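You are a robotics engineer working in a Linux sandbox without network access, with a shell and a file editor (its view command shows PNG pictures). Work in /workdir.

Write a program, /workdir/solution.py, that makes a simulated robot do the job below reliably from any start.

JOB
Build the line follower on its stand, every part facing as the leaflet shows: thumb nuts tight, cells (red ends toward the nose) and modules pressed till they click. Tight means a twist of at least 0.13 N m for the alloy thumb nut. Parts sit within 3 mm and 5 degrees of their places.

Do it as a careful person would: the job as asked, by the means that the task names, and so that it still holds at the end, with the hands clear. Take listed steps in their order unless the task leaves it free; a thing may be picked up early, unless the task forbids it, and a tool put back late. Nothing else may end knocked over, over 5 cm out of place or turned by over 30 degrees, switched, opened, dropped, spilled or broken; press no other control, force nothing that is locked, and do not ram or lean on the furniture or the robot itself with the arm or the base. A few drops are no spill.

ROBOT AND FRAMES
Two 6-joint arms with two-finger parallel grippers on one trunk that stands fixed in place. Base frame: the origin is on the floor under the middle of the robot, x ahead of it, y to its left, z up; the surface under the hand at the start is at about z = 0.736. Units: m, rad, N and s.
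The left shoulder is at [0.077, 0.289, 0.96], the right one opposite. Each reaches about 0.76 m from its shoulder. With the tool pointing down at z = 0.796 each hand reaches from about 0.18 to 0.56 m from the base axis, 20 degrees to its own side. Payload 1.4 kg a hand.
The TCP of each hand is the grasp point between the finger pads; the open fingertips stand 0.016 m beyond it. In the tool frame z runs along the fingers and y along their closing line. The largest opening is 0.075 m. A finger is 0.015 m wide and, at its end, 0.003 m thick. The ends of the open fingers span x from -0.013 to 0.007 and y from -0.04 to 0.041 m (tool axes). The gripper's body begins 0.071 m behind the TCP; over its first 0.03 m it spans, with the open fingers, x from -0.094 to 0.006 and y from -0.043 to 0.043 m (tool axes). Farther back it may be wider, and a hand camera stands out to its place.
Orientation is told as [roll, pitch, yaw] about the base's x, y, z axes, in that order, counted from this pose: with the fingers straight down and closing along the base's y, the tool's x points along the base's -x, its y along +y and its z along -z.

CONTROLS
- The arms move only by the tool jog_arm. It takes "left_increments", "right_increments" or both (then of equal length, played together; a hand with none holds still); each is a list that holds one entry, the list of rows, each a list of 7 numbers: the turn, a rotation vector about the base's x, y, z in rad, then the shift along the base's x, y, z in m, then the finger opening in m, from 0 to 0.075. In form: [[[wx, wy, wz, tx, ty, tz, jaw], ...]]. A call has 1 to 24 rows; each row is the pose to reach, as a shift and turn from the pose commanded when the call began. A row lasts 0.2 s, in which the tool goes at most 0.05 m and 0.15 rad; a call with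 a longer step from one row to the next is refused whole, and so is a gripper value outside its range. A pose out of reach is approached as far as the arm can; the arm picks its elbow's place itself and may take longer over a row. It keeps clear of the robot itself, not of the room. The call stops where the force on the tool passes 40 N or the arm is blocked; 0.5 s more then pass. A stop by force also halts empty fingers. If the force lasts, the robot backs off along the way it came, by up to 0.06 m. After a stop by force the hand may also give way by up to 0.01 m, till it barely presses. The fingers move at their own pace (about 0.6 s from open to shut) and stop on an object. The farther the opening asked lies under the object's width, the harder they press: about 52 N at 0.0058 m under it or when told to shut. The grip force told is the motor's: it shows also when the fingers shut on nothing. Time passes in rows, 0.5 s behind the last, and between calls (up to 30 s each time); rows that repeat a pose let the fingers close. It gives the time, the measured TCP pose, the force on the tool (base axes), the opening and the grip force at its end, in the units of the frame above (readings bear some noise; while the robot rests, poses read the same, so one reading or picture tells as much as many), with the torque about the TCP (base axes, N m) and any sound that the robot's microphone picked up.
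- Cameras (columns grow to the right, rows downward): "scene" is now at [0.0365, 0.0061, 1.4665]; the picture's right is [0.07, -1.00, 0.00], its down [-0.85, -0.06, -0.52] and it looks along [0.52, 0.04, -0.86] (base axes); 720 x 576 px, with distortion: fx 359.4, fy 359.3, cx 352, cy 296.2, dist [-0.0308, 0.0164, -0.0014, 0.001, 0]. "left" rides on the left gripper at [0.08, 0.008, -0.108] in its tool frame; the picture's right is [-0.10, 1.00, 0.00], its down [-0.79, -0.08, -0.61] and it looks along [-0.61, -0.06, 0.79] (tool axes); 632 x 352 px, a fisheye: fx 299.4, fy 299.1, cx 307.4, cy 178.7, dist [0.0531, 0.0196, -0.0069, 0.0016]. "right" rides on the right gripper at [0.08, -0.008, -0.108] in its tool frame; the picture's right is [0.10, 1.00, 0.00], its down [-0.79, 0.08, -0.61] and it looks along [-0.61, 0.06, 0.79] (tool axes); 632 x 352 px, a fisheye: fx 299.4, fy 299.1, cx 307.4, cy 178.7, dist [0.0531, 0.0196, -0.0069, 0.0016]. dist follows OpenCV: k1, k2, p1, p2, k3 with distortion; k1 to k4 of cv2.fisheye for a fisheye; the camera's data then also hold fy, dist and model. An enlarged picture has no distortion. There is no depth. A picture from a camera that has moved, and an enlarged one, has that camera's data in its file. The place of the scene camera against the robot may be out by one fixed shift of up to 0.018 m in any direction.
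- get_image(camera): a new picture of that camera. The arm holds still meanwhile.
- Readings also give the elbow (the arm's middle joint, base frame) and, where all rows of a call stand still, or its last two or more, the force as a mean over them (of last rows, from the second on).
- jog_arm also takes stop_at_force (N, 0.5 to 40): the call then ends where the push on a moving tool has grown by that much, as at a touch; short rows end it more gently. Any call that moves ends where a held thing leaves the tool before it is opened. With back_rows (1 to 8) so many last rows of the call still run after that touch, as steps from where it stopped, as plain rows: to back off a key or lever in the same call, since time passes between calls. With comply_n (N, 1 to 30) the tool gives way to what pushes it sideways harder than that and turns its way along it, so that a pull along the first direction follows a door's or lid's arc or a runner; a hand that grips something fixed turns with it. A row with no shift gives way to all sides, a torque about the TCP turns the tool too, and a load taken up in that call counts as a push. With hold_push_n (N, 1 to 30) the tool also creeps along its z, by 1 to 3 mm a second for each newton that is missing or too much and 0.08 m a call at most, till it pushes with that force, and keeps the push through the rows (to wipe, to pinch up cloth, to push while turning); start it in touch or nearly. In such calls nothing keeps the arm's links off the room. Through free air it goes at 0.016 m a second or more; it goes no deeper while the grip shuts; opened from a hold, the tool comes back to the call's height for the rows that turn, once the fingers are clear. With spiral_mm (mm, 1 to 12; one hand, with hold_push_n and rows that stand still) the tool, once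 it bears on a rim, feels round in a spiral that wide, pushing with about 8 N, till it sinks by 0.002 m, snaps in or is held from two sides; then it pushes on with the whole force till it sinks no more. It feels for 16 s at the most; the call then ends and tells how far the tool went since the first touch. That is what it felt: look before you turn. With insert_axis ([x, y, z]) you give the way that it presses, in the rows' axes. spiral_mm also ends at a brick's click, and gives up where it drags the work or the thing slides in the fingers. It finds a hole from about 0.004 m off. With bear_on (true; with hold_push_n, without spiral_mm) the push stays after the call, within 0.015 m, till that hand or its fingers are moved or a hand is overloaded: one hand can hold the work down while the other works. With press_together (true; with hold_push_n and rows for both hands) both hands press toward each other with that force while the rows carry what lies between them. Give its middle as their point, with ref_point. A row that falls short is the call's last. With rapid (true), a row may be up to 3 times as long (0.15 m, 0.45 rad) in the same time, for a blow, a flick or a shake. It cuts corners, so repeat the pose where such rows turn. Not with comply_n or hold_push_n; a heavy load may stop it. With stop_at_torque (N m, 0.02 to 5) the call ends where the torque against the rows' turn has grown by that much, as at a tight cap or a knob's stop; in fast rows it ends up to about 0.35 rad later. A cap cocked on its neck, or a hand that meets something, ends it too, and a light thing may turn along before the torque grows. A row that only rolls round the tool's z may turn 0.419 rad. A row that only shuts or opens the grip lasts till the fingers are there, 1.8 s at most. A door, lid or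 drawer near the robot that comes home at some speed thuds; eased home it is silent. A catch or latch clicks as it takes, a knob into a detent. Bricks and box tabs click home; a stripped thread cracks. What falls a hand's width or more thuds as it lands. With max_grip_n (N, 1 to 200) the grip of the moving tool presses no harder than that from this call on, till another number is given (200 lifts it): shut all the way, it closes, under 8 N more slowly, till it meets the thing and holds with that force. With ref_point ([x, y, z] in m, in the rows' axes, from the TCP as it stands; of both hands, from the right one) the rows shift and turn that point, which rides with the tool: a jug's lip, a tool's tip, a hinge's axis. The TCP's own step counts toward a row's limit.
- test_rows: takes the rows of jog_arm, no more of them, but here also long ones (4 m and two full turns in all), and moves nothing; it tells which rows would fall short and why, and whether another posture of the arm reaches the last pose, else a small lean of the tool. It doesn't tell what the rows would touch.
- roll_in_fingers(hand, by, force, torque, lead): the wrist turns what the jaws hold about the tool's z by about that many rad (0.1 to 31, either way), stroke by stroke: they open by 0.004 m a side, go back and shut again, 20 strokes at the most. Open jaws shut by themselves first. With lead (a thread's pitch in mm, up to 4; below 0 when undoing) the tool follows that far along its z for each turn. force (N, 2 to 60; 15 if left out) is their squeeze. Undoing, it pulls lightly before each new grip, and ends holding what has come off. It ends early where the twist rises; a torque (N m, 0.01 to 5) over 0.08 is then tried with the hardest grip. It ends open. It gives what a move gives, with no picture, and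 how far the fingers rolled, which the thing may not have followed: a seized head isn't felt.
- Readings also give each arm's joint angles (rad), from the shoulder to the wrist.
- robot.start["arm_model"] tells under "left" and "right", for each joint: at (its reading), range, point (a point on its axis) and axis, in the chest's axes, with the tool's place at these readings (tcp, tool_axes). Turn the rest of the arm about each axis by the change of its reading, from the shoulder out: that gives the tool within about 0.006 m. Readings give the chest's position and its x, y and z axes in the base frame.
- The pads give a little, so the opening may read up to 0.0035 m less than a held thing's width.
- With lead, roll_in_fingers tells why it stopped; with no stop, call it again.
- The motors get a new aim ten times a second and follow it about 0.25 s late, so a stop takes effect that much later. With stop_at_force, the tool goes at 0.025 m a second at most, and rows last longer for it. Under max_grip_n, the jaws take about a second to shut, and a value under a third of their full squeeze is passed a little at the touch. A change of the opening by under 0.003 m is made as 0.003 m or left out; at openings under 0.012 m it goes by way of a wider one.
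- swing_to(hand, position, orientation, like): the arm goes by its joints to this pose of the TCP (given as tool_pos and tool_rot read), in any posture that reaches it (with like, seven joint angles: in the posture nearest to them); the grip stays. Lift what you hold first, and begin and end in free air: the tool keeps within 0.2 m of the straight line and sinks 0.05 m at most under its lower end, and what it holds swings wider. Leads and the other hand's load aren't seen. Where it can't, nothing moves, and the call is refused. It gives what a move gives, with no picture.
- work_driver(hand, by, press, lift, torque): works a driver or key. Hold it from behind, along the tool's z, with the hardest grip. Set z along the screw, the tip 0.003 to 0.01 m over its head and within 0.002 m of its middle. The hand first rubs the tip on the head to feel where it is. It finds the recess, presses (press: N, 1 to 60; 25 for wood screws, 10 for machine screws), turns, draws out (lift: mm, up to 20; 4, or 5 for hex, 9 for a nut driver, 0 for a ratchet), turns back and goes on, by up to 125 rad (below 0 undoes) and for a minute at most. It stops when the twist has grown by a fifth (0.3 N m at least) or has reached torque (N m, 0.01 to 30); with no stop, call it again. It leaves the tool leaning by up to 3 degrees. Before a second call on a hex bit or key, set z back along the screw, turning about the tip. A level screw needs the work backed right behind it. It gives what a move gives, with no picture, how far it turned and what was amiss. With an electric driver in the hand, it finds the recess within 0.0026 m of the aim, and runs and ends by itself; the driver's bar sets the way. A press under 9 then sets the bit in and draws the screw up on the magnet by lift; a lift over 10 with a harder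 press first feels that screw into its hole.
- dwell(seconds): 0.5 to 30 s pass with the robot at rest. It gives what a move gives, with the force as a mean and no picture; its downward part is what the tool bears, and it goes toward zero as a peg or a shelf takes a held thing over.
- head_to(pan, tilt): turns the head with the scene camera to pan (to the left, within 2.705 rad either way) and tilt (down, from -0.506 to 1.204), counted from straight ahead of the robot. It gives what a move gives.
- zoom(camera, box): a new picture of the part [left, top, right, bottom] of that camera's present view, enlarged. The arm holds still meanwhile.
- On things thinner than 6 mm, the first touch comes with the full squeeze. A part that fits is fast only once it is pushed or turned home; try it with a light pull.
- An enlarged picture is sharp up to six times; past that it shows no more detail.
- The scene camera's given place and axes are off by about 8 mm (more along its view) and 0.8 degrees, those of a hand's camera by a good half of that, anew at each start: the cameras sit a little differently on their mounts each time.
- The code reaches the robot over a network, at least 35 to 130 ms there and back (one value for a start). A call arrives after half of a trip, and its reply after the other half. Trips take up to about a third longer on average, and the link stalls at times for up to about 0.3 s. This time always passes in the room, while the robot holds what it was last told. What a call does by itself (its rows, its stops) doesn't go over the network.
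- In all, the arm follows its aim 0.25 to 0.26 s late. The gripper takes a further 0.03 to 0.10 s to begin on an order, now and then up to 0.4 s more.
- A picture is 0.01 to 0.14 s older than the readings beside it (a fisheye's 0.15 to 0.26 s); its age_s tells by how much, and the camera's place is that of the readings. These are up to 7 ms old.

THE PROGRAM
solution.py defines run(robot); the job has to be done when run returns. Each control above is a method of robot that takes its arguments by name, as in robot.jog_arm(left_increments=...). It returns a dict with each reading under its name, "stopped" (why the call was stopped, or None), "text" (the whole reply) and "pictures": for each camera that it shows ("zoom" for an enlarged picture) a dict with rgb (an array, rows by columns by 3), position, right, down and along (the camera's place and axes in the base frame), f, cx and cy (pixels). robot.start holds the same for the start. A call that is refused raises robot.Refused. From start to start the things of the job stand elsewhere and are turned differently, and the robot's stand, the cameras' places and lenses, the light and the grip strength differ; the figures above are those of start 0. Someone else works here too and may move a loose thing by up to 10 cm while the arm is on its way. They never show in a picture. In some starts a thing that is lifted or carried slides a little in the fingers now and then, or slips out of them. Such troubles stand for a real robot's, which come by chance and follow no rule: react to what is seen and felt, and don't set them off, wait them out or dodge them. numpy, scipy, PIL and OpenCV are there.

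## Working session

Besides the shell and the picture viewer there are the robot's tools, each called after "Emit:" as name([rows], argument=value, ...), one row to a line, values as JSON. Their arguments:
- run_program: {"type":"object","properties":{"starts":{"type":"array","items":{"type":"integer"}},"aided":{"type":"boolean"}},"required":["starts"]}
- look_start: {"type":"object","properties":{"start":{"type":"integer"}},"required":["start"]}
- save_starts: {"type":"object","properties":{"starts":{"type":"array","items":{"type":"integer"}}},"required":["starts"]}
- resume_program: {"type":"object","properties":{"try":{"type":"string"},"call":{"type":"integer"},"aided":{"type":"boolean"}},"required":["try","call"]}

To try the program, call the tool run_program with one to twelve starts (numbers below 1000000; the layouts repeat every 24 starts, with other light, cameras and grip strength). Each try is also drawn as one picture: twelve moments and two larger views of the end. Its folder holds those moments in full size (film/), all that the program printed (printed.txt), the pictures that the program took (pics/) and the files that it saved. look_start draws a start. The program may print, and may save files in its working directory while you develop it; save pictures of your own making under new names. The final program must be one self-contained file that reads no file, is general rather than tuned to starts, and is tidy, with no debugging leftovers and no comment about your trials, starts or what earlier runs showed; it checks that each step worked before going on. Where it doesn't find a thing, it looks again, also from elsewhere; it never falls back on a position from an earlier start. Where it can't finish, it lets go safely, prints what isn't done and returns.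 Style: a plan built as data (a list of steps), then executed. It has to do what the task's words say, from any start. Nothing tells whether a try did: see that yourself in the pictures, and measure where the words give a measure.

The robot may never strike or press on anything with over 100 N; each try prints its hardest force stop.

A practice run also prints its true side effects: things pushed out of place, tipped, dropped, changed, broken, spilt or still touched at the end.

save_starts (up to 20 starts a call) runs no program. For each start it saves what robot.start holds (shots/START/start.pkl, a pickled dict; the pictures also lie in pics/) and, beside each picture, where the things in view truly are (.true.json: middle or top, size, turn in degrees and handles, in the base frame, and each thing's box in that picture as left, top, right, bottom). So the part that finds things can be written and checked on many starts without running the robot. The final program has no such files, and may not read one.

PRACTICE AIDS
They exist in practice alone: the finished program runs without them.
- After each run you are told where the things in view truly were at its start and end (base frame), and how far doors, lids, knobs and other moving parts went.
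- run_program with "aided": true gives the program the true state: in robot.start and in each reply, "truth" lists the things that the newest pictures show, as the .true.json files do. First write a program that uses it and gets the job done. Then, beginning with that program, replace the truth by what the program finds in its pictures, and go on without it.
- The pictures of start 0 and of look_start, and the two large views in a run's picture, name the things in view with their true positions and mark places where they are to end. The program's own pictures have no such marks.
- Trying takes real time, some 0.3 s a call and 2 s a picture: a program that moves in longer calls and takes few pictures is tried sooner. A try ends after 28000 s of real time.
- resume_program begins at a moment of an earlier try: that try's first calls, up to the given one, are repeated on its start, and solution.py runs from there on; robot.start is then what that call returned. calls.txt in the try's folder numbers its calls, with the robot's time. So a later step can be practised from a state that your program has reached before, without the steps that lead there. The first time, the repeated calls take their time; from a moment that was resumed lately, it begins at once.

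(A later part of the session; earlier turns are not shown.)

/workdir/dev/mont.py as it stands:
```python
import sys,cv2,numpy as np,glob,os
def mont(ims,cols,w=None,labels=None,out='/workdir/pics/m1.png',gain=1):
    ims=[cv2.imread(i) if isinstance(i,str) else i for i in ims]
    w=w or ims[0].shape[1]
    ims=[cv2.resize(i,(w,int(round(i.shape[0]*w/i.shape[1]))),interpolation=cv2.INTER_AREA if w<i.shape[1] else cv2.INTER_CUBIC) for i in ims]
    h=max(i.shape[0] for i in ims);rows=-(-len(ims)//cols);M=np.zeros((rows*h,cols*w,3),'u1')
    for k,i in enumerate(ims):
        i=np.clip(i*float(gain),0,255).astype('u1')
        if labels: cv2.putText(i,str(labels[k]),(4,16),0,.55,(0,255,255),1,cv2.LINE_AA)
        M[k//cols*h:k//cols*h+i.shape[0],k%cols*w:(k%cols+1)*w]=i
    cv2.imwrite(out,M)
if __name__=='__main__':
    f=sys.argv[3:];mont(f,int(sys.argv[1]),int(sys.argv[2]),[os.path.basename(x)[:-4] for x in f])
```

```bash
cd /workdir/dev; cat src/a_math.py src/b_solid.py src/d_vision.py
```

```text
import itertools
from dataclasses import dataclass, field

import cv2
import numpy as np
from scipy.spatial import ConvexHull
from scipy.spatial.transform import Rotation

MM = 0.001
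DEG = np.pi / 180


# ----------------------------------------------------------------------------
# Rigid motions
# ----------------------------------------------------------------------------

def rot_x(a):
    c, s = np.cos(a), np.sin(a)
    return np.array([[1, 0, 0], [0, c, -s], [0, s, c]])


def rot_y(a):
    c, s = np.cos(a), np.sin(a)
    return np.array([[c, 0, s], [0, 1, 0], [-s, 0, c]])


def rot_z(a):
    c, s = np.cos(a), np.sin(a)
    return np.array([[c, -s, 0], [s, c, 0], [0, 0, 1]])


def rot(vector):
    return cv2.Rodrigues(np.array(vector, float))[0]


def rot_vector(R):
    return Rotation.from_matrix(R).as_rotvec()


def rot_between(a, b):
    """The smallest turn that takes direction a to direction b."""
    a, b = unit(a), unit(b)
    axis = np.cross(a, b)
    if norm(axis) < 1e-9:
        axis = np.cross(a, np.eye(3)[np.argmin(np.abs(a))])
    return rot(unit(axis) * np.arccos(np.clip(a @ b, -1, 1)))


def norm(v):
    return float(np.linalg.norm(v))


def unit(v):
    return np.asarray(v, float) / norm(v)


def frame(R=None, p=(0, 0, 0)):
    T = np.eye(4)
    if R is not None:
        T[:3, :3] = R
    T[:3, 3] = p
    return T


def shift(x=0.0, y=0.0, z=0.0):
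    return frame(None, (x, y, z))


def inverse(T):
    return frame(T[:3, :3].T, -T[:3, :3].T @ T[:3, 3])


def apply(T, points):
    return np.asarray(points) @ T[:3, :3].T + T[:3, 3]


def turn_about(R, pivot):
    return frame(R, pivot - R @ pivot)


def motion(twist, pivot):
    """The motion that turns about a pivot by twist[:3] and shifts by twist[3:]."""
    return shift(*twist[3:]) @ turn_about(rot(twist[:3]), pivot)


def twist_of(T, pivot):
    return np.r_[rot_vector(T[:3, :3]), apply(T, pivot) - pivot]


def difference(A, B):
    """The turn and the shift, in the outer axes, that take pose B to pose A."""
    return np.r_[rot_vector(A[:3, :3] @ B[:3, :3].T), A[:3, 3] - B[:3, 3]]


def moved(T, twist):
    return frame(rot(twist[:3]) @ T[:3, :3], T[:3, 3] + twist[3:])


def between(A, B, share):
    return moved(A, share * difference(B, A))


def stiffness(turn, move):
    """Inverse covariance of a pose from the spreads of its turn and its shift."""
    return np.diag(1 / np.r_[np.broadcast_to(turn, 3), np.broadcast_to(move, 3)] ** 2)


# ----------------------------------------------------------------------------
# Solids made of convex pieces (given in mm)
# ----------------------------------------------------------------------------

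COLOURS = {
    "wood": (170, 130, 92), "table": (128, 132, 136), "grey": (104, 107, 114),
    "black": (46, 46, 48), "red": (200, 48, 52), "pink": (240, 100, 100),
    "brass": (200, 150, 40), "steel": (195, 195, 198), "cream": (220, 208, 195),
    "white": (232, 226, 218), "purple": (108, 55, 165), "green": (55, 145, 60),
    "orange": (222, 98, 42), "blue": (38, 76, 160), "teal": (42, 150, 132),
    "yellow": (205, 155, 25), "bore": (70, 62, 55), "finger": (52, 48, 46),
}


@dataclass
class Piece:
    """A convex prism: two rings of corners."""
    corners: np.ndarray
    colour: str
    round: bool = False
    edges: bool = True


def prism(axis, outline, low, high, colour, taper=1.0, **options):
    outline = np.asarray(outline, float)
    middle = outline.mean(0)
    rings = [np.c_[outline, np.full(len(outline), low)],
             np.c_[middle + taper * (outline - middle), np.full(len(outline), high)]]
    order = {"x": [2, 0, 1], "y": [0, 2, 1], "z": [0, 1, 2]}[axis]
    return Piece(np.vstack(rings)[:, order] * MM, colour, **options)


def block(x, y, width, depth, low, high, colour, **options):
    outline = [(x + i * width / 2, y + j * depth / 2) for i, j in ((-1, -1), (1, -1), (1, 1), (-1, 1))]
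    return prism("z", outline, low, high, colour, **options)


def rod(axis, a, b, radius, low, high, colour, sides=24, phase=0.0, **options):
    """A cylinder, or with up to six sides a bar, whose axis passes through (a, b)."""
    angles = phase + np.arange(sides) * 2 * np.pi / sides
    if sides > 6:
        radius /= np.cos(np.pi / sides) ** (2 / 3)
    outline = np.c_[a + radius * np.cos(angles), b + radius * np.sin(angles)]
    return prism(axis, outline, low, high, colour, round=sides > 6, **options)


class Solid:
    """The faces and edges of a list of pieces, laid out for drawing."""

    def __init__(self, pieces):
        self.pieces = pieces
        corners, planes, edges, self.corner_at, self.plane_at = [], [], [], [0], [0]
        for piece in pieces:
            c, n = piece.corners, len(piece.corners) // 2
            first, face = self.corner_at[-1], self.plane_at[-1]
            i = np.arange(n)
            k = (i + 1) % n
            cap = np.cross(c[n // 3] - c[0], c[2 * n // 3] - c[0])
            normals = np.vstack([np.cross(c[k] - c[i], c[i + n] - c[i]), cap, cap])
            normals /= np.linalg.norm(normals, axis=1)[:, None]
            on_face = np.vstack([c[i], c[0], c[n]])
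            normals *= np.sign(np.sum(normals * (on_face - c.mean(0)), axis=1))[:, None]
            planes.append(np.c_[normals, np.sum(normals * on_face, axis=1)])
            corners.append(c)
            if piece.edges:
                same = np.zeros(n, int)
                edges += [np.c_[first + i, first + k, face + i, face + n + same, same],
                          np.c_[first + n + i, first + n + k, face + i, face + n + 1 + same, same],
                          np.c_[first + k, first + n + k, face + i, face + k, same + piece.round]]
            self.corner_at.append(first + 2 * n)
            self.plane_at.append(face + n + 2)
        self.corners, self.planes = np.vstack(corners), np.vstack(planes)
        self.edges = np.vstack(edges) if edges else np.zeros((0, 5), int)
        counts = np.diff(self.plane_at)
        self.face_colour = np.repeat([COLOURS[p.colour] for p in pieces], counts, axis=0).astype(float)
        self.face_shiny = np.repeat([p.colour == "steel" for p in pieces], counts)
        self.low, self.high = self.corners.min(0), self.corners.max(0)
        self.middle = (self.low + self.high) / 2


# ----------------------------------------------------------------------------
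# Fitting solids to pictures
# ----------------------------------------------------------------------------

TONE_MIX = np.array([[1 / 3, 1 / 3, 1 / 3], [1.1, -1.1, 0], [0.45, 0.45, -0.9]], np.float32)


def tones(light, level):
    """Log brightness and two hues: steps in these do not depend on the light's strength or cast."""
    return 0.5 * np.log(light.astype(np.float32) + np.float32(0.3 * level) ** 2) @ TONE_MIX.T


class View:
    """A distortion-free picture, with its camera's pose in the frame of the board."""

    def __init__(self, picture, pose):
        self.rgb = np.ascontiguousarray(picture["rgb"])
        self.f = float(picture["f"])
        self.centre = np.array([picture["cx"], picture["cy"]], float) - 0.5
        self.size = np.array(self.rgb.shape[1::-1])
        self.pose = pose
        self.level = float(self.rgb.mean()) + 5
        self._smooth = {}

    def smooth(self, sigma):
        """The blurred picture in linear light."""
        if sigma not in self._smooth:
            self._smooth[sigma] = cv2.GaussianBlur(self.rgb.astype(np.float32) ** 2, (0, 0), sigma)
        return self._smooth[sigma]

    def pixels(self, local):
        return self.f * local[..., :2] / np.maximum(local[..., 2:], 1e-4) + self.centre

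    def project(self, points):
        return self.pixels(apply(inverse(self.pose), points))

    def rays(self, pixels):
        return np.c_[(pixels - self.centre) / self.f, np.ones(len(pixels))]

    def on_level(self, pixels, height):
        """Where the rays through these pixels meet a level plane."""
        rays = self.rays(np.atleast_2d(pixels)) @ self.pose[:3, :3].T
        reach = (height - self.pose[2, 3]) / np.minimum(rays[:, 2], -1e-3)
        return self.pose[:3, 3] + rays * reach[:, None]

    def inside(self, pixels, border=0):
        return np.all((pixels >= border) & (pixels <= self.size - 1 - border), axis=-1)


def trace(view, bodies, pixels):
    """Depth, expected colour and index of the nearest of the (solid, pose) bodies at these pixels."""
    rays = view.rays(pixels)
    depth = np.full(len(rays), 9.0)
    colour = np.tile(np.array(COLOURS["table"], float), (len(rays), 1))
    rise, shiny, owner = np.ones(len(rays)), np.zeros(len(rays), bool), np.full(len(rays), -1)
    if not len(rays):
        return depth, colour, owner
    u, v = pixels.T.copy()
    for index, (solid, pose) in enumerate(bodies):
        to_camera = inverse(view.pose) @ pose
        local = apply(to_camera, solid.corners)
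        starts = solid.corner_at[:-1]
        at = view.pixels(local)
        low, high = np.minimum.reduceat(at, starts), np.maximum.reduceat(at, starts)
        shown = (np.maximum.reduceat(local[:, 2], starts) > 0) & np.all(
            (high >= pixels.min(0)) & (low <= pixels.max(0)), axis=1)
        normals = solid.planes[:, :3] @ to_camera[:3, :3].T
        offsets = solid.planes[:, 3] + normals @ to_camera[:3, 3]
        upward = solid.planes[:, :3] @ pose[2, :3]
        for k in np.flatnonzero(shown):
            near = np.flatnonzero((u >= low[k, 0]) & (u <= high[k, 0]) & (v >= low[k, 1]) & (v <= high[k, 1]))
            if not len(near):
                continue
            faces = slice(solid.plane_at[k], solid.plane_at[k + 1])
            slope = normals[faces] @ rays[near].T + 1e-12
            reach = offsets[faces, None] / slope
            entries = np.where(slope < 0, reach, -np.inf)
            entry = entries.max(0)
            hit = (entry < np.where(slope > 0, reach, np.inf).min(0)) & (entry > 0) & (entry < depth[near])
            face = entries[:, hit].argmax(0) + faces.start
            near = near[hit]
            depth[near], owner[near] = entry[hit], index
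            colour[near], rise[near], shiny[near] = solid.face_colour[face], upward[face], solid.face_shiny[face]
    shade = 0.58 + 0.42 * np.clip(rise, -0.4, 1)
    mirror = shiny & (rise < 0.3)
    if mirror.any():
        spot = apply(view.pose, rays[mirror] * depth[mirror, None])
        on_board = over_board(spot)[:, None]
        colour[mirror] = np.where(on_board, COLOURS["wood"], COLOURS["table"])
        shade[mirror] = 0.72
    return depth, colour * shade[:, None], owner


@dataclass
class Outline:
    """Points on the edges that a camera should see, with the step of tone expected across each."""
    points: np.ndarray
    pixels: np.ndarray
    normals: np.ndarray
    steps: np.ndarray
    weights: np.ndarray
    body: np.ndarray
    ends: np.ndarray
    shares: np.ndarray


def outline(view, bodies, others, spacing):
    rows = []
    for index, (solid, pose) in enumerate(bodies):
        to_camera = inverse(view.pose) @ pose
        local = apply(to_camera, solid.corners)
        front = solid.planes[:, :3] @ inverse(to_camera)[:3, 3] > solid.planes[:, 3]
        a, b, left, right, soft = solid.edges.T
        keep = np.where(soft, front[left] != front[right], front[left] | front[right])
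        a, b = a[keep], b[keep]
        start, along = local[a], local[b] - local[a]
        first, last = np.zeros(len(a)), np.ones(len(a))
        lo, hi = -view.centre / view.f, (view.size - view.centre) / view.f
        for bound in ([1, 0, -lo[0]], [-1, 0, hi[0]], [0, 1, -lo[1]], [0, -1, hi[1]]):
            value, slope = start @ bound, along @ bound + 1e-15
            first = np.where(slope > 0, np.maximum(first, -value / slope), first)
            last = np.where(slope < 0, np.minimum(last, -value / slope), last)
        line = view.pixels(start + last[:, None] * along) - view.pixels(start + first[:, None] * along)
        length = np.linalg.norm(line, axis=1) * (last > first)
        count = np.where(length > 0.25 * spacing, np.ceil(length / spacing), 0).astype(int)
        edge = np.repeat(np.arange(len(a)), count)
        place = (np.arange(len(edge)) - (np.cumsum(count) - count)[edge] + 0.5) / count[edge]
        share = first[edge] + place * (last - first)[edge]
        rows.append(np.c_[start[edge] + share[:, None] * along[edge],
                          line[edge, ::-1] * [-1, 1] / length[edge, None],
                          length[edge] / count[edge] / spacing, np.full(len(edge), index),
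                          a[edge], b[edge], share])
    rows = np.vstack(rows)
    pixels, normals, z = view.pixels(rows[:, :3]), rows[:, 3:5], rows[:, 2]
    probes = np.vstack([pixels + offset * normals for offset in (-1.0, 1.0, -3.5, 3.5)])
    depth, colour, owner = (x.reshape(4, len(rows), *x.shape[1:]) for x in trace(view, bodies + others, probes))
    slack = 0.4 * MM + 6 * z / view.f
    own = (np.abs(depth[:2] - z) < slack) & (owner[:2] == rows[:, 6])
    tone = tones(colour ** 2, 110)
    steps = tone[1] - tone[0]
    size = np.linalg.norm(steps, axis=1)
    rival = np.maximum(*(np.sum(beside * steps, axis=1) for beside in (tone[0] - tone[2], tone[3] - tone[1])))
    keep = (own.any(0) & np.all(depth[:2] > z - slack, axis=0) & view.inside(pixels, 4)
            & (size > 0.1) & (rival < 0.8 * size ** 2))
    weights = (rows[:, 5] * np.clip(size / 0.5, 0.3, 1))[keep]
    rows, steps = rows[keep], steps[keep]
    return Outline(apply(view.pose, rows[:, :3]), pixels[keep], normals[keep], steps, weights,
                   rows[:, 6].astype(int), rows[:, 7:9].astype(int), rows[:, 9])


def edges_near(view, line, reach):
    """For each outline point the best few edges across it: their offsets (px) and their likeness."""
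    stride = max(1, int(reach // 7))
    offsets = np.arange(-int(reach / stride) - 2, int(reach / stride) + 3) * float(stride)
    image = view.smooth(0.8 * stride)
    across = line.pixels[:, None] + offsets[None, :, None] * line.normals[:, None]
    along = 1.5 * stride * line.normals[:, None, ::-1] * [1, -1]
    profile = sum(cv2.remap(image, (across + k * along).astype(np.float32), None, cv2.INTER_LINEAR,
                            borderMode=cv2.BORDER_REPLICATE) for k in (-1, 0, 1)) / 3
    slope = profile[:, 2:] - profile[:, :-2]
    level = 2 * (profile[:, 2:-2] + np.float32(0.3 * view.level) ** 2)
    size = np.linalg.norm(line.steps, axis=1)[:, None]
    toward = ((line.steps / size) @ TONE_MIX).astype(np.float32)[:, None] / level
    left, mid, right = (np.sum(part * toward, axis=2) for part in (slope[:, :-2], slope[:, 1:-1], slope[:, 2:]))
    against = np.sqrt(np.maximum(np.sum(((slope[:, 1:-1] / level) @ TONE_MIX.T) ** 2, axis=2) - mid ** 2, 0))
    likeness = np.clip((mid - 0.5 * against - 0.015) / (0.05 + 0.25 * np.minimum(size, 1)), 0, 1)
    likeness *= (mid >= left) & (mid > right)
    places = offsets[2:-2] + stride * 0.5 * (left - right) / np.minimum(left - 2 * mid + right, -1e-9)
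    best = np.argsort(-likeness * (1 + 0.05 * mid), axis=1)[:, :4]
    return np.clip(np.take_along_axis(places, best, 1), -99, 99), np.take_along_axis(likeness, best, 1)


def sensitivity(view, points, normals, pivot):
    """How outline points move along their normals (px) with a twist of their body about a pivot."""
    local = apply(inverse(view.pose), points)
    gradient = np.c_[normals, -np.sum(normals * local[:, :2], axis=1) / local[:, 2]] * (view.f / local[:, 2:])
    gradient = gradient @ view.pose[:3, :3].T
    return np.c_[np.cross(points - pivot, gradient), gradient]


def pick_edges(offsets, likeness, travelled, width):
    misses = offsets - travelled[:, None]
    worth = likeness / (1 + (misses / width) ** 2) ** 2
    best = worth.argmax(1)[:, None]
    return np.take_along_axis(misses, best, 1)[:, 0], np.take_along_axis(worth, best, 1)[:, 0]


@dataclass
class Fit:
    motion: np.ndarray
    certainty: np.ndarray
    match: float
    support: float


def fit_edges(views, bodies, others, pivot, prior, reaches=(12, 5, 3), start=None, spacing=6):
    """The rigid motion of the bodies that lays their edges on those of the pictures.

    The prior is the inverse covariance of that motion as a twist about the pivot.
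    """
    total = np.eye(4) if start is None else start
    result = Fit(total, prior, 0.0, 0.0)
    for reach in reaches:
        placed = [(solid, total @ pose) for solid, pose in bodies]
        seen = []
        for view in views:
            line = outline(view, placed, others, spacing * (1.5 if reach > 8 else 1))
            if len(line.points):
                seen.append((view, line, *edges_near(view, line, reach), apply(inverse(total), line.points)))
        if not seen:
            break
        for width in np.geomspace(0.7 * reach, max(0.2 * reach, 0.9), 5):
            normal, pull, found, expected = prior.copy(), -prior @ twist_of(total, pivot), 0.0, 0.0
            here = apply(total, pivot)
            for view, line, offsets, likeness, original in seen:
                points = apply(total, original)
                travelled = np.sum((view.project(points) - line.pixels) * line.normals, axis=1)
                misses, worth = pick_edges(offsets, likeness, travelled, width)
                rows = sensitivity(view, points, line.normals, here)
                weights = line.weights * worth / max(width, 1.0) ** 2
                normal += rows.T @ (rows * weights[:, None])
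                pull += rows.T @ (weights * misses)
                found += line.weights @ np.minimum(1.5 * pick_edges(offsets, likeness, travelled, 2.5)[1], 1)
                expected += line.weights.sum()
            total = motion(np.linalg.solve(normal, pull), here) @ total
            result = Fit(total, normal, found / expected, found)
    return result


def slopes(image):
    """Softly clipped gradients of a picture of tones, six channels."""
    both = np.dstack([cv2.Sobel(image, cv2.CV_32F, 1, 0), cv2.Sobel(image, cv2.CV_32F, 0, 1)]) / 4
    return both / (np.sqrt(np.sum(both ** 2, axis=2, keepdims=True)) + 0.12)


def search_shift(view, bodies, others, reach, rolls=(0.0,), scale=4, count=1):
    """The best few turns of the scene about the camera that lay an outline on the picture."""
    line = outline(view, bodies, others, 1.5 * scale)
    if not len(line.points):
        return []
    small = cv2.resize(view.smooth(0.4 * scale), None, fx=1 / scale, fy=1 / scale, interpolation=cv2.INTER_AREA)
    margin = int(reach / scale) + 1
    field_ = np.pad(slopes(tones(small, view.level)), ((margin + 20,) * 2, (margin + 20,) * 2, (0, 0)))
    middle = np.average(line.pixels, axis=0, weights=line.weights)
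    steps = line.steps * (line.weights / np.linalg.norm(line.steps, axis=1))[:, None]
    found = []
    for roll in rolls:
        spin = rot_z(roll)[:2, :2]
        at = np.round(((line.pixels - middle) @ spin.T + middle + 0.5) / scale - 0.5).astype(int)
        at = np.clip(at, -20, np.array(small.shape[1::-1]) + 19)
        normals = line.normals @ spin.T
        low, size = at.min(0), np.ptp(at, axis=0) + 1
        stencil = np.zeros((size[1], size[0], 6), np.float32)
        np.add.at(stencil, (at[:, 1] - low[1], at[:, 0] - low[0]), np.c_[steps * normals[:, :1], steps * normals[:, 1:]])
        window = field_[low[1] + 20:low[1] + 20 + size[1] + 2 * margin, low[0] + 20:low[0] + 20 + size[0] + 2 * margin]
        score = sum(cv2.matchTemplate(np.ascontiguousarray(window[..., k:k + 3]),
                                      np.ascontiguousarray(stencil[..., k:k + 3]), cv2.TM_CCORR) for k in (0, 3))
        peaks = np.argwhere(score == cv2.dilate(score, np.ones((5, 5))))
        for row, column in peaks[np.argsort(-score[tuple(peaks.T)])[:count]]:
            old, new = view.rays(np.array([middle, middle + scale * (np.array([column, row]) - margin)]))
            turn = frame(rot_between(old, new) @ rot(unit(old) * roll))
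            found.append((score[row, column] / line.weights.sum(), view.pose @ turn @ inverse(view.pose)))
    return sorted(found, key=lambda item: -item[0])[:count]
```

```bash
cd /workdir/dev; cat lib.py pm.py x_base.py x2.py; cat par.json
```

```text
import glob,json,pickle,time,sys,os
for _f in ['a_math','b_solid']: exec(compile(open(f'/workdir/dev/src/{_f}.py').read(),_f,'exec'))
def over_board(p): return (np.abs(p[...,0])<.43)&(p[...,1]>-.135)&(p[...,1]<.355)
exec(compile(open('/workdir/dev/src/d_vision.py').read(),'d_vision','exec'))
from mont import mont
np.set_printoptions(precision=3,suppress=True,linewidth=200)
def load(f):
    p=json.load(open(f+'.json'));p['rgb']=cv2.imread(f+'.png')[:,:,::-1].copy();return p
def campose(p):
    U,_,V=np.linalg.svd(np.c_[p['right'],p['down'],p['along']]);return frame(U@V,p['position'])
def overlay(view,bodies,others=(),scale=2,crop=None,gain=None,spacing=3,col=(0,255,0)):
    line=outline(view,list(bodies),list(others),spacing)
    gain=gain or 130/view.level
    im=cv2.resize(np.clip(view.rgb[:,:,::-1]*gain,0,255).astype('u1'),None,fx=scale,fy=scale,interpolation=cv2.INTER_CUBIC)
    for u in np.round((line.pixels+.5)*scale-.5).astype(int): im[u[1],u[0]]=col; im[u[1],min(u[0]+1,im.shape[1]-1)]=col
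    if crop is True and len(line.pixels):
        c=(line.pixels.min(0)+line.pixels.max(0))/2*scale;h=(np.ptp(line.pixels,axis=0).max()/2+12)*scale
        im=cv2.getRectSubPix(im,(int(2*h),int(2*h)),(float(int(c[0]))+.5,float(int(c[1]))+.5))
    elif crop not in (None,True): im=im[int(crop[1]*scale):int(crop[3]*scale),int(crop[0]*scale):int(crop[2]*scale)]
    return im
def render(view,bodies,step=1):
    u,v=np.meshgrid(np.arange(0,view.size[0],step),np.arange(0,view.size[1],step))
    d,c,o=trace(view,bodies,np.c_[u.ravel(),v.ravel()].astype(float))
    return c.reshape(*u.shape,3)[:,:,::-1].astype('u1')
# parametric models for measuring
from lib import *
import collections
class P(dict):
    def __call__(s,k,v): return s.setdefault(k,float(v))
def socket(p,x,y,z,gap,length,k):
    out=[block(x+s*p(k+'gap',gap)/2,y,p('sk_w',2.5),p(k+'len',length),z,z+p('sk_h',2.5),'black') for s in(-1,1)]
    out.append(block(x,y,p(k+'bw',gap-3.4),p(k+'bl',length-6),z,z+p('sk_bh',5),'black'))
    return out
def chassis(p):
    z=p('z',25);t=p('t',3);o=[]
    xa,xb=p('xa',-62),p('xb',94)
    o+=[block((-134+xa)/2,0,xa+134,p('wn',92),z-t,z,'grey'),block((xa+xb)/2,0,xb-xa,p('wm',72),z-t,z,'grey'),block((xb+134)/2,0,134-xb,p('wt',120),z-t,z,'grey')]
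    for s in(-1,1):
        o+=socket(p,p('lx',-114),s*p('ly',29),z,11,18,'l')
        y=s*p('cy',17.5)
        o+=[block(p('rx',-22.6),y,p('pt',3),p('pw',16),z,z+p('ph',14),'red'),block(p('bx',47),y,p('pt',3),p('pw',16),z,z+p('ph',14),'black')]
        o.append(block(p('bedx',12.2),y,p('bedl',50),p('bedw',8),z,z+p('bedh',2),'black'))
        for x in(p('c1',-12),p('c2',36.5)):
            for k in(-1,1): o.append(block(x,y+k*p('cg',11),p('cl',6),p('cw',3),z,z+p('ch',10),'black'))
        o+=[block(p('plx',-32.2),y+p('ply',.8),p('pll',8),p('plw',2),z,z+.2,'pink'),block(p('plx',-32.2),y+p('ply',.8),p('plw',2),p('pll',8),z,z+.2,'pink'),block(p('mx',56.3),y+p('my',2),p('ml',7.5),p('mw',3.5),z,z+.2,'white')]
        xc=p('xc',114)
        for k in(-1,1):
            o.append(block(xc+k*p('railx',15),s*p('raily',32),p('railw',4),p('raill',42),z,z+p('railh',14),'grey'))
            o.append(block(xc+k*p('postx',11.5),s*p('posty',4.2),p('postw',3),p('postl',5),z,z+p('posth',31),'grey'))
        o+=[block(xc,s*p('iny',6.5),p('inl',34),p('inw',2.5),z,z+p('inh',11),'grey'),block(xc,s*p('outy',60.5),p('outl',34),p('outw',2.5),z,z+p('outh',7),'grey')]
        for x in(p('s1',-53),p('s2',85.5)): o.append(block(x,s*p('sy',39.5),p('sl',17.5),p('sw',6),0,p('sh',29),'cream'))
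    o+=socket(p,p('gx',-78),0,z,11,24,'g')
    for x in(p('h1',-48),p('h2',72)):
        o+=[rod('z',x,0,p('hr',6.9),z,z+p('hh',26),'brass',sides=6,phase=np.pi/6),rod('z',x,0,p('sr',2.4),z+p('hh',26),z+p('st',39)-.8,'steel',sides=12),rod('z',x,0,p('sr',2.4),z+p('st',39)-.8,z+p('st',39),'white',sides=12,taper=.68)]
    o+=[rod('z',xc,0,p('sr',2.4),z,z+p('st3',30),'grey',sides=12),rod('z',xc,0,p('sr',2.4),z+p('st3',30),z+p('st2',44)-.8,'white',sides=12),rod('z',xc,0,p('sr',2.4),z+p('st2',44)-.8,z+p('st2',44),'white',sides=12,taper=.68)]
    for a,b in((p('ua',-110),p('ub',-34)),(p('uc',66),p('ud',130))): o.append(block((a+b)/2,0,b-a,p('uw',80),0,z-t,'cream'))
    return o
def ground(p):
    return [block(p('gx0',0),p('gy0',110),p('gw',860),p('gd',490),-12,0,'wood'),block(0,7,1260,785,-40,-12,'table',edges=False)]
def strips(p,gap,length,h=8.5):
    return [block(s*p('gap',gap)/2,0,p('sw',2.5),p('sl',length),0,p('sh',h),'black') for s in(-1,1)]
def pcb(p,w,l,c):
    a=p('sh',8.5);b=a+p('t',1.6);return [block(0,0,w,l,a,b,c)],b
def line(p):
    o,z=pcb(p,16,24,'purple');o+=strips(p,11,18)
    o.append(block(0,0,p('cw',6.5),p('cl',9),z,z+p('ch',4),'black'))
    return o+[block(0,s*p('wy',8),p('ww',5),p('wl',2),z,z+p('wh',1),'white') for s in(-1,1)]
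def ctl(p):
    o,z=pcb(p,18,p('L',44),'blue');o+=strips(p,15,38)
    return o+[block(0,p('cy',2),p('cw',7),p('cl',7),z,z+p('ch',1),'black'),block(0,p('wy',12),p('ww',3.6),p('wl',3),z,z+p('wh',2),'white'),block(0,p('uy',-19),p('uw',7.6),p('ul',8),z,z+p('uh',4),'steel')]
def drv(p):
    o,z=pcb(p,20,28,'red');o+=strips(p,15,20)
    return o+[block(0,p('cy',-3),p('cw',7),p('cl',7),z,z+p('ch',1),'black'),block(0,p('wy',9.5),p('ww',16),p('wl',7),z,z+p('wh',8),'green')]
def buz(p):
    o,z=pcb(p,16,16,'orange');o+=strips(p,11,13)
    return o+[rod('z',0,0,p('r',6),z,z+p('h',8),'black'),rod('z',0,0,p('dr',1),z+p('h',8),z+p('h',8)+.1,'white',sides=8)]
def rng(p):
    o,z=pcb(p,p('bw',16),p('bl',28),'teal');o+=strips(p,11,24)
    o.append(block(p('px',5),0,p('pt',1.6),45,z,z+p('ph',21),'teal'))
    return o+[rod('x',s*p('cy',13),p('cz',21),p('cr',8),p('c0',-8),p('px',5)-p('pt',1.6)/2,'steel') for s in(-1,1)]
def nut(p):
    return [rod('z',0,0,p('r',8.6),p('z0',2),12,'steel'),rod('z',0,0,p('hr',2.6),-.02,12.02,'bore',sides=12)]
def cell(p):
    return [rod('x',0,0,p('r',9.1),p('a',-24.5),32.5,'green'),rod('x',0,0,p('r',9.1),p('b',-31.5),p('a',-24.5),'red'),rod('x',0,0,p('nr',3.5),p('c',-32.5),p('b',-31.5),'steel',sides=12)]
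def bar(p):
    return [block(0,0,18,84,0,p('t',6),'red'),rod('z',0,0,p('hr',3.1),-.02,p('t',6)+.02,'bore',sides=12)]
def deck(p):
    z=p('t',2.5);o=[block(0,0,148,58,0,z,'white')]
    o+=[rod('z',s*p('hx',60),0,p('hr',3.1),-.02,z+.02,'bore',sides=12) for s in(-1,1)]
    o+=socket(p,p('x1',-30),0,z,11,13,'b')+socket(p,p('x2',-2),0,z,15,20,'d')+socket(p,p('x3',30),0,z,15,38,'c')
    ax,ay=p('ax',-70),p('ay',-21)
    o+=[prism('z',[(ax,ay),(ax+p('al',9),ay-p('aw',5)),(ax+p('al',9),ay+p('aw',5))],z,z+.05,'red'),block(ax+p('al',9)+p('sl',13)/2,ay,p('sl',13),p('sw',4),z,z+.05,'red')]
    return o
def drive(p):
    # origin on the axis at the motor's inner end, wheel toward -y
    r=p('r',12.5);a,b,c=p('a',-4),p('b',-30),p('c',-50);w0,w1=p('w0',-57),p('w1',-66)
    return [rod('y',0,0,p('r0',12),a,0,'black'),rod('y',0,0,r,b,a,'white'),rod('y',0,0,p('r1',12.5),c,b,'yellow'),rod('y',0,0,2,w0,c,'steel',sides=8,edges=False),
            rod('y',0,0,p('R',30),(w0+w1)/2,w0,'black',sides=36,taper=p('R2',28.6)/p('R',30)),rod('y',0,0,p('R',30),(w0+w1)/2,w1,'black',sides=36,taper=p('R2',28.6)/p('R',30)),rod('y',0,0,p('Ry',25),w1-.02,w0+.02,'yellow',sides=36)]
def leaflet(p):
    a=p('lean',35)*DEG;y,z,H=p('ly',150),p('lz',0),p('lH',310);u=np.array([np.sin(a),np.cos(a)]);n=np.array([np.cos(a),-np.sin(a)])*2;o=np.array([y,z])
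    return prism('x',[o,o+n,o+n+u*H,o+u*H],p('lx0',-210),p('lx1',210),'white')
def room(p):
    o=ground(p)+[leaflet(p)]
    for x in(p('d1',-317),p('d2',-217)):
        o+=[block(x+s*p('dx',16),p('dy',26),p('dw',6),p('dl',40),0,p('dh',29),'cream') for s in(-1,1)]+[block(x,p('dy',26),2*p('dx',16),p('dl',40),0,20,'cream')]
        o+=[block(x+s*p('px',20),p('py',-68)+k*p('pg',11),p('pw',6),p('pl',3),0,p('ph',6),'cream') for s in(-1,1) for k in(-1,1)]
    o+=[block(p('bx',-394),p('by',-18.6)+s*p('bg',22),p('bw',32),p('bl',8),0,12,'wood') for s in(-1,1)]
    o.append(block(p('tx',0),p('ty',-120),p('tw',118),p('tl',16),0,.3,'white'))
    return o
def placed(pieces,T): return [Piece(apply(T,q.corners),q.colour,q.round,q.edges) for q in pieces]
def kit(p):
    o=room(p)+chassis(PAR['chassis'])+placed(deck(PAR['deck']),shift(p('kx',271.2)*MM,p('ky',64)*MM,p('kz',12)*MM))+placed(bar(PAR['bar']),shift(p('bx',-394)*MM,p('by',-18.6)*MM,.012))
    for x in(p('d1',-317),p('d2',-217)): o+=placed(drive(PAR['drive']),shift(x*MM,p('my',51.6)*MM,p('mz',33)*MM))
    return o
def pinhole(p,f=260,size=(900,480)):
    if 'dist' not in p: return p
    K=np.array([[p['f'],0,p['cx']-.5],[0,p['fy'],p['cy']-.5],[0,0,1]])
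    if p['model']=='fisheye':
        N=np.array([[f,0,size[0]/2-.5],[0,f,size[1]/2-.5],[0,0,1]]);m=cv2.fisheye.initUndistortRectifyMap(K,np.array(p['dist']),np.eye(3),N,size,cv2.CV_32FC1)
    else:
        N=K.copy();N[1,1]=K[0,0];size=p['rgb'].shape[1::-1];m=cv2.initUndistortRectifyMap(K,np.array(p['dist']),np.eye(3),N,size,cv2.CV_32FC1)
    q={k:p[k] for k in('position','right','down','along')};q.update(f=N[0,0],cx=N[0,2]+.5,cy=N[1,2]+.5,rgb=cv2.remap(p['rgb'],*m,cv2.INTER_CUBIC,borderMode=cv2.BORDER_REPLICATE));return q
FN=dict(kit=kit,room=room,chassis=chassis,ground=ground,line=line,ctl=ctl,drv=drv,buz=buz,rng=rng,nut=nut,cell=cell,bar=bar,deck=deck,drive=drive)
PAR=collections.defaultdict(P)
if os.path.exists('/workdir/dev/par.json'):
    for k,v in json.load(open('/workdir/dev/par.json')).items(): PAR[k]=P(v)
def save_par(): json.dump(PAR,open('/workdir/dev/par.json','w'))
def solid(k): return Solid(FN[k](PAR[k]))
def finger(side,gap):
    pts=[(-3,0,16),(3,0,16),(3,3,16),(-3,3,16)],[(-60,0,-71),(8,0,-71),(8,25,-71),(-60,25,-71)]
    return Piece(np.array([(x,side*(y+gap*500-1),z) for ring in pts for x,y,z in ring])*MM,'finger')
def run_views(run):
    import x_base as xb
    L=pickle.load(open(f'/workdir/runs/{run}/log.pkl','rb'));B=xb.board_frame(L[0][2]['truth'])
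    files=sorted(glob.glob(f'/workdir/runs/{run}/pics/*_zoom.png'));out=[];last=L[0][2]
    for n,k,r,_ in L:
        if 'left_tool_pos' in r: last=r
        if n=='zoom':
            f=files[len(out)][:-4];p=load(f);h=k['camera'];v=View(p,inverse(B)@campose(p));v.name=os.path.basename(f)[:3];v.hand=h;v.reading=last;v.nominal=v.pose.copy()
            if h!='scene':
                v.in_tool=inverse(xb.pose(last,h))@campose(p);v.gap=last[h+'_finger_gap']
            out.append(v)
    return L,B,out
def fingers(v):
    return [] if v.hand=='scene' else [(Solid([finger(s,v.gap) for s in(-1,1)]),v.pose@inverse(v.in_tool))]
def locate_camera(v,bodies,others,search=60,prior=None,reaches=(10,5,3)):
    pivot=v.pose[:3,3]+v.pose[:3,2]*.13
    c=search_shift(v,bodies,others+fingers(v),search,np.arange(-4,5,2)*DEG) if search else [(0,np.eye(4))]
    if not c: return None
    v.pose=inverse(c[0][1])@v.pose
    for rs in ([reaches[:2],reaches[2:]] if len(reaches)>2 else [reaches]):
        f=fit_edges([v],bodies,others+fingers(v),pivot,stiffness(3*DEG,10*MM) if prior is None else prior,rs)
        v.pose=inverse(f.motion)@v.pose
    return f
import numpy as np, pickle, time, cv2
from scipy.spatial.transform import Rotation as Rot
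np.set_printoptions(precision=4,suppress=True,linewidth=200)
R0=np.diag([-1.,1,-1])
SIDE={'left':1,'right':-1}
def rx(a): c,s=np.cos(a),np.sin(a); return np.array([[1,0,0],[0,c,-s],[0,s,c]])
def ry(a): c,s=np.cos(a),np.sin(a); return np.array([[c,0,s],[0,1,0],[-s,0,c]])
def rz(a): c,s=np.cos(a),np.sin(a); return np.array([[c,-s,0],[s,c,0],[0,0,1]])
def mk(R,p):
    T=np.eye(4);T[:3,:3]=R;T[:3,3]=p;return T
def canon(h,q):
    s=-SIDE[h]
    return np.array([s*q[0],q[1],q[3]-np.pi/2,q[4],s*(q[5]-np.pi/2),s*q[6]])
def uncanon(h,a):
    s=-SIDE[h]
    return [s*a[0],a[1],0.,a[2]+np.pi/2,a[3],s*a[4]+np.pi/2,s*a[5]]
def fk(h,a):
    T=mk(rz(a[0]),[.06,.3*SIDE[h],.96])@mk(ry(a[1]),[.02,0,0])@mk(ry(a[2]),[0,0,.264])@mk(ry(a[3]),[.245,0,.06])@mk(rz(-a[4]),[.074,0,0])@mk(rx(a[5]),[0,0,0])
    return T@mk(ry(np.pi/2),[.1663,0,-.044])
def pose(r,h):
    return mk(Rot.from_euler('xyz',r[h+'_tool_rot']).as_matrix()@R0,r[h+'_tool_pos'])
def tool(p,roll=0,pitch=0,yaw=0): return mk(rz(yaw)@ry(pitch)@rx(roll)@R0,p)
class Rec:
    def __init__(s,robot):
        s.robot=robot;s.log=[];s.last=robot.start;s.Refused=robot.Refused;s.add('start',{},robot.start);s.cmd={h:pose(robot.start,h) for h in SIDE};s.jaw={h:.075 for h in SIDE}
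    def add(s,n,k,r):
        e={a:b for a,b in r.items() if a!='pictures'}
        e['pictures']={c:{a:b for a,b in p.items() if a!='rgb'} for c,p in r.get('pictures',{}).items()}
        s.log.append((n,k,e,time.time()))
    def __getattr__(s,n):
        def f(**k):
            r=getattr(s.robot,n)(**k);s.add(n,k,r)
            if 'left_tool_pos' in r: s.last=r
            return r
        return f
    def save(s): pickle.dump(s.log,open('log.pkl','wb'))
    def rows(s,h,T,n=None,jaw=None,hold=2):
        C=s.cmd[h];d=T[:3,3]-C[:3,3];w=Rot.from_matrix(T[:3,:3]@C[:3,:3].T).as_rotvec()
        if jaw is not None: s.jaw[h]=jaw
        n=n or max(1,int(np.ceil(max(np.linalg.norm(d)/.04,np.linalg.norm(w)/.14))))
        rows=[[*(w*min(i,n)/n),*(d*min(i,n)/n),s.jaw[h]] for i in range(1,min(24,n+hold)+1)]
        s.cmd[h]=T.copy()
        return [[[float(v) for v in r] for r in rows]]
    def go(s,h,T,n=None,jaw=None,hold=2,**k):
        return s.jog_arm(**{h+'_increments':s.rows(h,T,n,jaw,hold)},**k)
def err(A,B):
    return (A[:3,3]-B[:3,3])*1000,np.degrees(Rot.from_matrix(A[:3,:3]@B[:3,:3].T).as_rotvec())
def project(p,X):
    X=np.atleast_2d(X)-p['position'];c=np.c_[X@p['right'],X@p['down'],X@p['along']]
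    x,y=c[:,0]/c[:,2],c[:,1]/c[:,2];r2=x*x+y*y
    if p.get('model')=='fisheye':
        r=np.sqrt(r2)+1e-12;t=np.arctan2(r*abs(c[:,2]),c[:,2]);k=p['dist'];g=t*(1+k[0]*t**2+k[1]*t**4+k[2]*t**6+k[3]*t**8)/r;x,y=x*g,y*g
    elif 'dist' in p:
        k=p['dist'];g=1+k[0]*r2+k[1]*r2**2+k[4]*r2**3
        x,y=x*g+2*k[2]*x*y+k[3]*(r2+2*x*x),y*g+k[2]*(r2+2*y*y)+2*k[3]*x*y
    return np.c_[p['f']*x+p['cx'],p.get('fy',p['f'])*y+p['cy']]
LO=np.array([-2.58,-1.53,.3-np.pi/2,-1.53,-1.53,-2.05]);HI=np.array([2.58,2.05,3.05-np.pi/2,1.53,1.53,2.05])
def ik(h,T):
    R=T[:3,:3];W=T[:3,3]-R@[.044,0,.1663]-[.06,.3*SIDE[h],.96]
    a0=np.arctan2(W[1],W[0]);M=rz(-a0)@R@ry(-np.pi/2)
    z=M[:,0];a4=-np.arcsin(np.clip(z[1],-1,1));ph=np.arctan2(-z[2],z[0])
    N=rz(a4)@ry(-ph)@M;a5=np.arctan2(N[2,1],N[1,1])
    r=np.hypot(W[0],W[1])-.02-.074*np.cos(ph);zz=W[2]+.074*np.sin(ph)
    L2=np.hypot(.245,.06);c=(r*r+zz*zz-.264**2-L2**2)/(2*.264*L2)
    if abs(c)>1: return None
    e=np.arccos(c);a1=np.arctan2(r,zz)-np.arctan2(L2*np.sin(e),.264+L2*np.cos(e));a2=e-np.arctan2(.245,.06)
    a=np.array([a0,a1,a2,ph-a1-a2,a4,a5])
    return a if (a>=LO).all() and (a<=HI).all() else None
def board_frame(truth):
    dk=[t for t in truth if t['name']=='upper deck'][0]; bar=[t for t in truth if t['name']=='clamp bar'][0]
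    a=np.array(dk['centre']);v=a-bar['centre'];R=rz(np.arctan2(v[1],v[0])-np.radians(7.1))
    return mk(R,a-R@[.2712,.064,.0165])
def cam_in_tool(r,h):
    p=r['pictures'][h];return np.linalg.inv(pose(r,h))@mk(np.c_[p['right'],p['down'],p['along']],p['position'])
def jpath(R,h,a1,jaw=None,hold=3):
    a0=ik(h,R.cmd[h])
    if jaw is not None: R.jaw[h]=jaw
    Ts=[fk(h,a0+(a1-a0)*s) for s in np.linspace(0,1,41)]
    d=max(max(np.linalg.norm(e[0])/45,np.linalg.norm(e[1])/8) for e in map(err,Ts[1:],Ts[:-1]))*40
    n=int(np.ceil(d))+1
    Ts=[fk(h,a0+(a1-a0)*min(1,i/n)) for i in range(1,n+hold+1)]
    for i in range(0,len(Ts),24):
        C=R.cmd[h];rows=[[*Rot.from_matrix(T[:3,:3]@C[:3,:3].T).as_rotvec().tolist(),*(T[:3,3]-C[:3,3]).tolist(),R.jaw[h]] for T in Ts[i:i+24]]
        r=R.jog_arm(**{h+'_increments':[rows]});R.cmd[h]=Ts[i:i+24][-1]
        if r['stopped']:
            print('STOP',r['stopped']);R.cmd[h]=pose(r,h);break
    return r
def run(robot):
    R=Rec(robot);rng=np.random.default_rng(0)
    truth=robot.start['truth'];B=board_frame(truth);Bi=np.linalg.inv(B)
    C={h:cam_in_tool(robot.start,h) for h in SIDE}
    home={h:ik(h,pose(robot.start,h)) for h in SIDE}
    park={'left':np.array([.4,0,.2,1.37,0,0]),'right':np.array([-.2,0,.2,1.37,0,0])}
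    for h in SIDE: jpath(R,h,park[h])
    def ok(h,a,T,zmin):
        P=np.array([(Bi@T@[x,y,z,1])[:3] for x,y,z in [(0,.04,.016),(0,-.04,.016),(-.1,.05,-.07),(-.1,-.05,-.07),(.11,0,-.11),(-.044,0,-.24)]])
        return P[:,2].min()>zmin and abs(P[:,0]).max()<.55 and (P[:,1]<.13+.5*P[:,2])[abs(P[:,0])<.26].all() and abs(a[5])<1.9
    def look(h,X,dist,n,zmin,mag,tilt=.6):
        got=[]
        for _ in range(3000):
            T=tool([0,0,0],rng.uniform(-tilt,tilt),rng.uniform(-tilt,tilt),rng.uniform(-2.2,2.2))
            K=T@C[h];T[:3,3]=X-(K[:3,3]+K[:3,2]*dist+K[:3,1]*-.02)
            a=ik(h,T)
            if a is not None and ok(h,a,T,zmin): got.append((a,K[:3,2]))
        sel=got[:1]
        while got and len(sel)<n: sel.append(max(got,key=lambda g:min(np.linalg.norm(g[1]-s[1]) for s in sel)))
        for a,_ in sorted(sel,key=lambda g:g[0][5]):
            up=lambda a:ik(h,mk(np.eye(3),[-.03,0,.07])@fk(h,a))
            b=up(ik(h,R.cmd[h]))
            if b is not None: jpath(R,h,b,hold=0)
            if up(a) is not None: jpath(R,h,up(a),hold=0)
            jpath(R,h,a)
            p=R.get_image(camera=h)['pictures'][h];u=project(p,X)[0]
            w,v=316/mag,176/mag;u=np.clip(u,[w,v],[632-w,352-v])
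            R.zoom(camera=h,box=[u[0]-w,u[1]-v,u[0]+w,u[1]+v])
    for h,xs in (('left',[-.1,-.02]),('right',[.03,.11])):
        for x in xs: look(h,(B@[x,0,.025,1])[:3],.25,5,.10,2.5)
        for t in truth:
            X=np.array(t['centre'])
            if t['name']!='robot chassis' and (X[1]>0)==(h=='left'):
                big=max(t['size'])>.05
                look(h,X,.26,4,.095,(2 if t['name']=='upper deck' else 3) if big else 4)
        jpath(R,h,ik(h,mk(np.eye(3),[-.05,0,.07])@R.cmd[h]) if ik(h,mk(np.eye(3),[-.05,0,.07])@R.cmd[h]) is not None else ik(h,R.cmd[h]))
        jpath(R,h,park[h])
    R.save()
{"ground": {"gx0": 0.0, "gy0": 110.0, "gw": 860.0, "gd": 490.0}, "chassis": {"st": 43.73323590969343, "hh": 29.96921979547047, "railh": 14.144497843497996, "z": 24, "t": 3.8010326215066583, "xa": -62.32694993617108, "xb": 93.9371875490222, "wn": 91.9253840846739, "wm": 71.99618414042548, "wt": 119.53174937811583, "lx": -114.17340812415699, "ly": 29.044129469262632, "lgap": 10.988745309419816, "sk_w": 2.5416397487805553, "llen": 17.879677580075285, "sk_h": 2.4883305540034373, "lbw": 7.330107711330749, "lbl": 12.29658275302986, "sk_bh": 5.886667769681047, "cy": 17.530950004217917, "rx": -22.661251772390365, "pt": 2.7595815107607673, "pw": 15.53455005801599, "ph": 16.75737367525955, "bx": 46.568391545953396, "bedx": 11.974880072012645, "bedl": 49.866818373735235, "bedw": 7.83220561305328, "bedh": 1.8538808972517742, "c1": -12.067819565296544, "c2": 35.995640726451064, "cg": 11.129843756729727, "cl": 5.661629907462779, "cw": 2.6122349759926418, "ch": 11.760781473565784, "plx": -32.29894972517162, "pll": 8.02221515454761, "plw": 1.848311018449666, "mx": 55.853197066705754, "my": 3.0804425455922124, "ml": 7.530071828921854, "mw": 3.455854964633604, "xc": 114.04331433997002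, "railx": 14.970159485826917, "raily": 34.049605859565226, "railw": 3.858706560861103, "raill": 43.724877305881485, "postx": 11.253662469318748, "posty": 4.303246065001055, "postw": 3.255960320823473, "postl": 6.286026462192367, "posth": 30.72225225534286, "iny": 6.35107393029784, "inl": 33.61862980551095, "inw": 2.3416706409118193, "inh": 12.205125704275703, "outy": 60.856940281063906, "outl": 33.62988735923894, "outw": 1.8408045632196353, "outh": 7.382721416901513, "s1": -52.871059492255334, "s2": 84.70377708023774, "sy": 39.841248430047635, "sl": 17.351571411670257, "sw": 6.3878145238595225, "sh": 27.82469444365994, "gx": -78.16669187973692, "ggap": 10.982317799007923, "glen": 23.850387202764335, "gbw": 6.9981280069604725, "gbl": 16.541607687222715, "h1": -48.09337859311, "h2": 72.01229313350477, "hr": 6.505386026954946, "sr": 2.5343064167339335, "st2": 41.82041072294532, "uw": 80.09080650384392, "ply": 0.7863119262750279, "st3": 31.03024397642683, "ua": -109.9973977115965, "ub": -34.219206650668674, "uc": 66.07202588019379, "ud": 129.89183475570394}, "drive": {"r": 12.291243194708308, "a": -4.525915467670309, "b": -30.442140591643046, "c": -50.66105470556092, "w0": -57.51265756261544, "w1": -65.50654587935772, "r0": 12.293157133356262, "r1": 12.265334049569923, "R": 30.080816657684764, "Ry": 24.9591492862884, "R2": 28.93538337973231}, "bar": {"t": 5.778340244254776, "hr": 3.403995225463053}, "cell": {"r": 8.913644406978616, "a": -23.987891234449116, "b": -31.423399204327577, "nr": 3.1484164624817277, "c": -33.13918113663709}, "deck": {"t": 3, "hx": 60.04567486128803, "hr": 3.1808017047932338, "x1": -30.949055225750026, "bgap": 11.008831705065948, "sk_w": 2.478458073009113, "blen": 13.1292718666219, "sk_h": 2.5186506470274095, "bbw": 8.694390815029381, "bbl": 9.233098577945626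, "sk_bh": 5.557248397943273, "x2": -1.9980532779396436, "dgap": 15.209435752874128, "dlen": 20.095499571311723, "dbw": 12.583436696994102, "dbl": 13.999428343304112, "x3": 28.98853228586354, "cgap": 15.232303195907992, "clen": 37.99825113685839, "cbw": 13.52064067134053, "cbl": 26.646414318132596, "ax": -71.19371657762352, "ay": -20.828576995259894, "al": 9.205766944560025, "aw": 6.010265192202665, "sl": 13.087546033719413, "sw": 4.810944365362279}, "line": {"sh": 8.736326799692403, "t": 1.6, "gap": 11.08469172156587, "sw": 2.5498399935945026, "sl": 17.989800950921143, "cw": 7.060283748407936, "cl": 9.017845405876736, "ch": 4.129069607464472, "wy": 8.599986591587761, "ww": 4.972610763199131, "wl": 1.9026533098614629, "wh": 1.1720228211340777}, "nut": {"r": 8.769508972165175, "hr": 2.837736368361675, "z0": 0.7640102518161006}, "ctl": {"L": 45.014930998060876, "sh": 9.243539166456154, "t": 1.6, "gap": 15.2333430862739, "sw": 2.704887770621545, "sl": 39.013084741743356, "cy": 3.1635491038883816, "cw": 8.752056956822168, "cl": 8.570948829480452, "ch": 0.3400770356770362, "wy": 14.46142554776246, "ww": 3.9170259336039197, "wl": 3.041368329610426, "wh": 1.6132957125957146, "uy": -19.480377871559952, "uw": 8.075653147218292, "ul": 8.005557553205213, "uh": 3.4461508456264762}, "drv": {"sh": 8.216069853013552, "t": 1.6, "gap": 15.186983674229928, "sw": 2.6281066248987828, "sl": 20.12495825693845, "cy": -3.925937509821152, "cw": 8.144047414426701, "cl": 7.1244323175955895, "ch": 1.104787069825021, "wy": 9.154676417563286, "ww": 16.121713045012047, "wl": 6.969479845737735, "wh": 7.843724676149483}, "buz": {"sh": 8.338312700202081, "t": 1.6, "gap": 11.28901722989042, "sw": 2.3863702448095445, "sl": 13.140262651369218, "r": 6.027464346943477, "h": 8.035155828616423, "dr": 0.9715020497937924},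 "rng": {}, "kit": {"gx0": 1.2312104971722513, "gy0": 114.74885924954687, "gw": 858.9712530968783, "gd": 488.7055832023901, "lean": 29.798297392291477, "ly": 157.55125073068223, "lz": 5.325294028331847, "lH": 282.76152460375306, "lx0": -209.17863873985374, "lx1": 211.07572112850207, "d1": -317.07482111686346, "d2": -217.13818604022921, "dx": 15.687148750253908, "dy": 24.78423810387625, "dw": 6.625367137975875, "dl": 43.10318786528095, "dh": 26.662620611019953, "px": 19.997213628528257, "py": -70.03067368065379, "pg": 11.086867313958665, "pw": 8.829793983063835, "pl": 2.8147220325773734, "ph": 6.242567510654418, "bx": -393.9144558480366, "by": -19.997532825959084, "bg": 22.01917373234427, "bw": 31.72032242553783, "bl": 7.554180502378575, "tx": 0.9560735265336255, "ty": -113.95188639783527, "tw": 119.942297543407, "tl": 15.966175623824952, "kx": 271.22858020051007, "ky": 64.98209328122807, "kz": 11.916729028528959, "my": 50.38879194409229, "mz": 32.46870205620274}}
```

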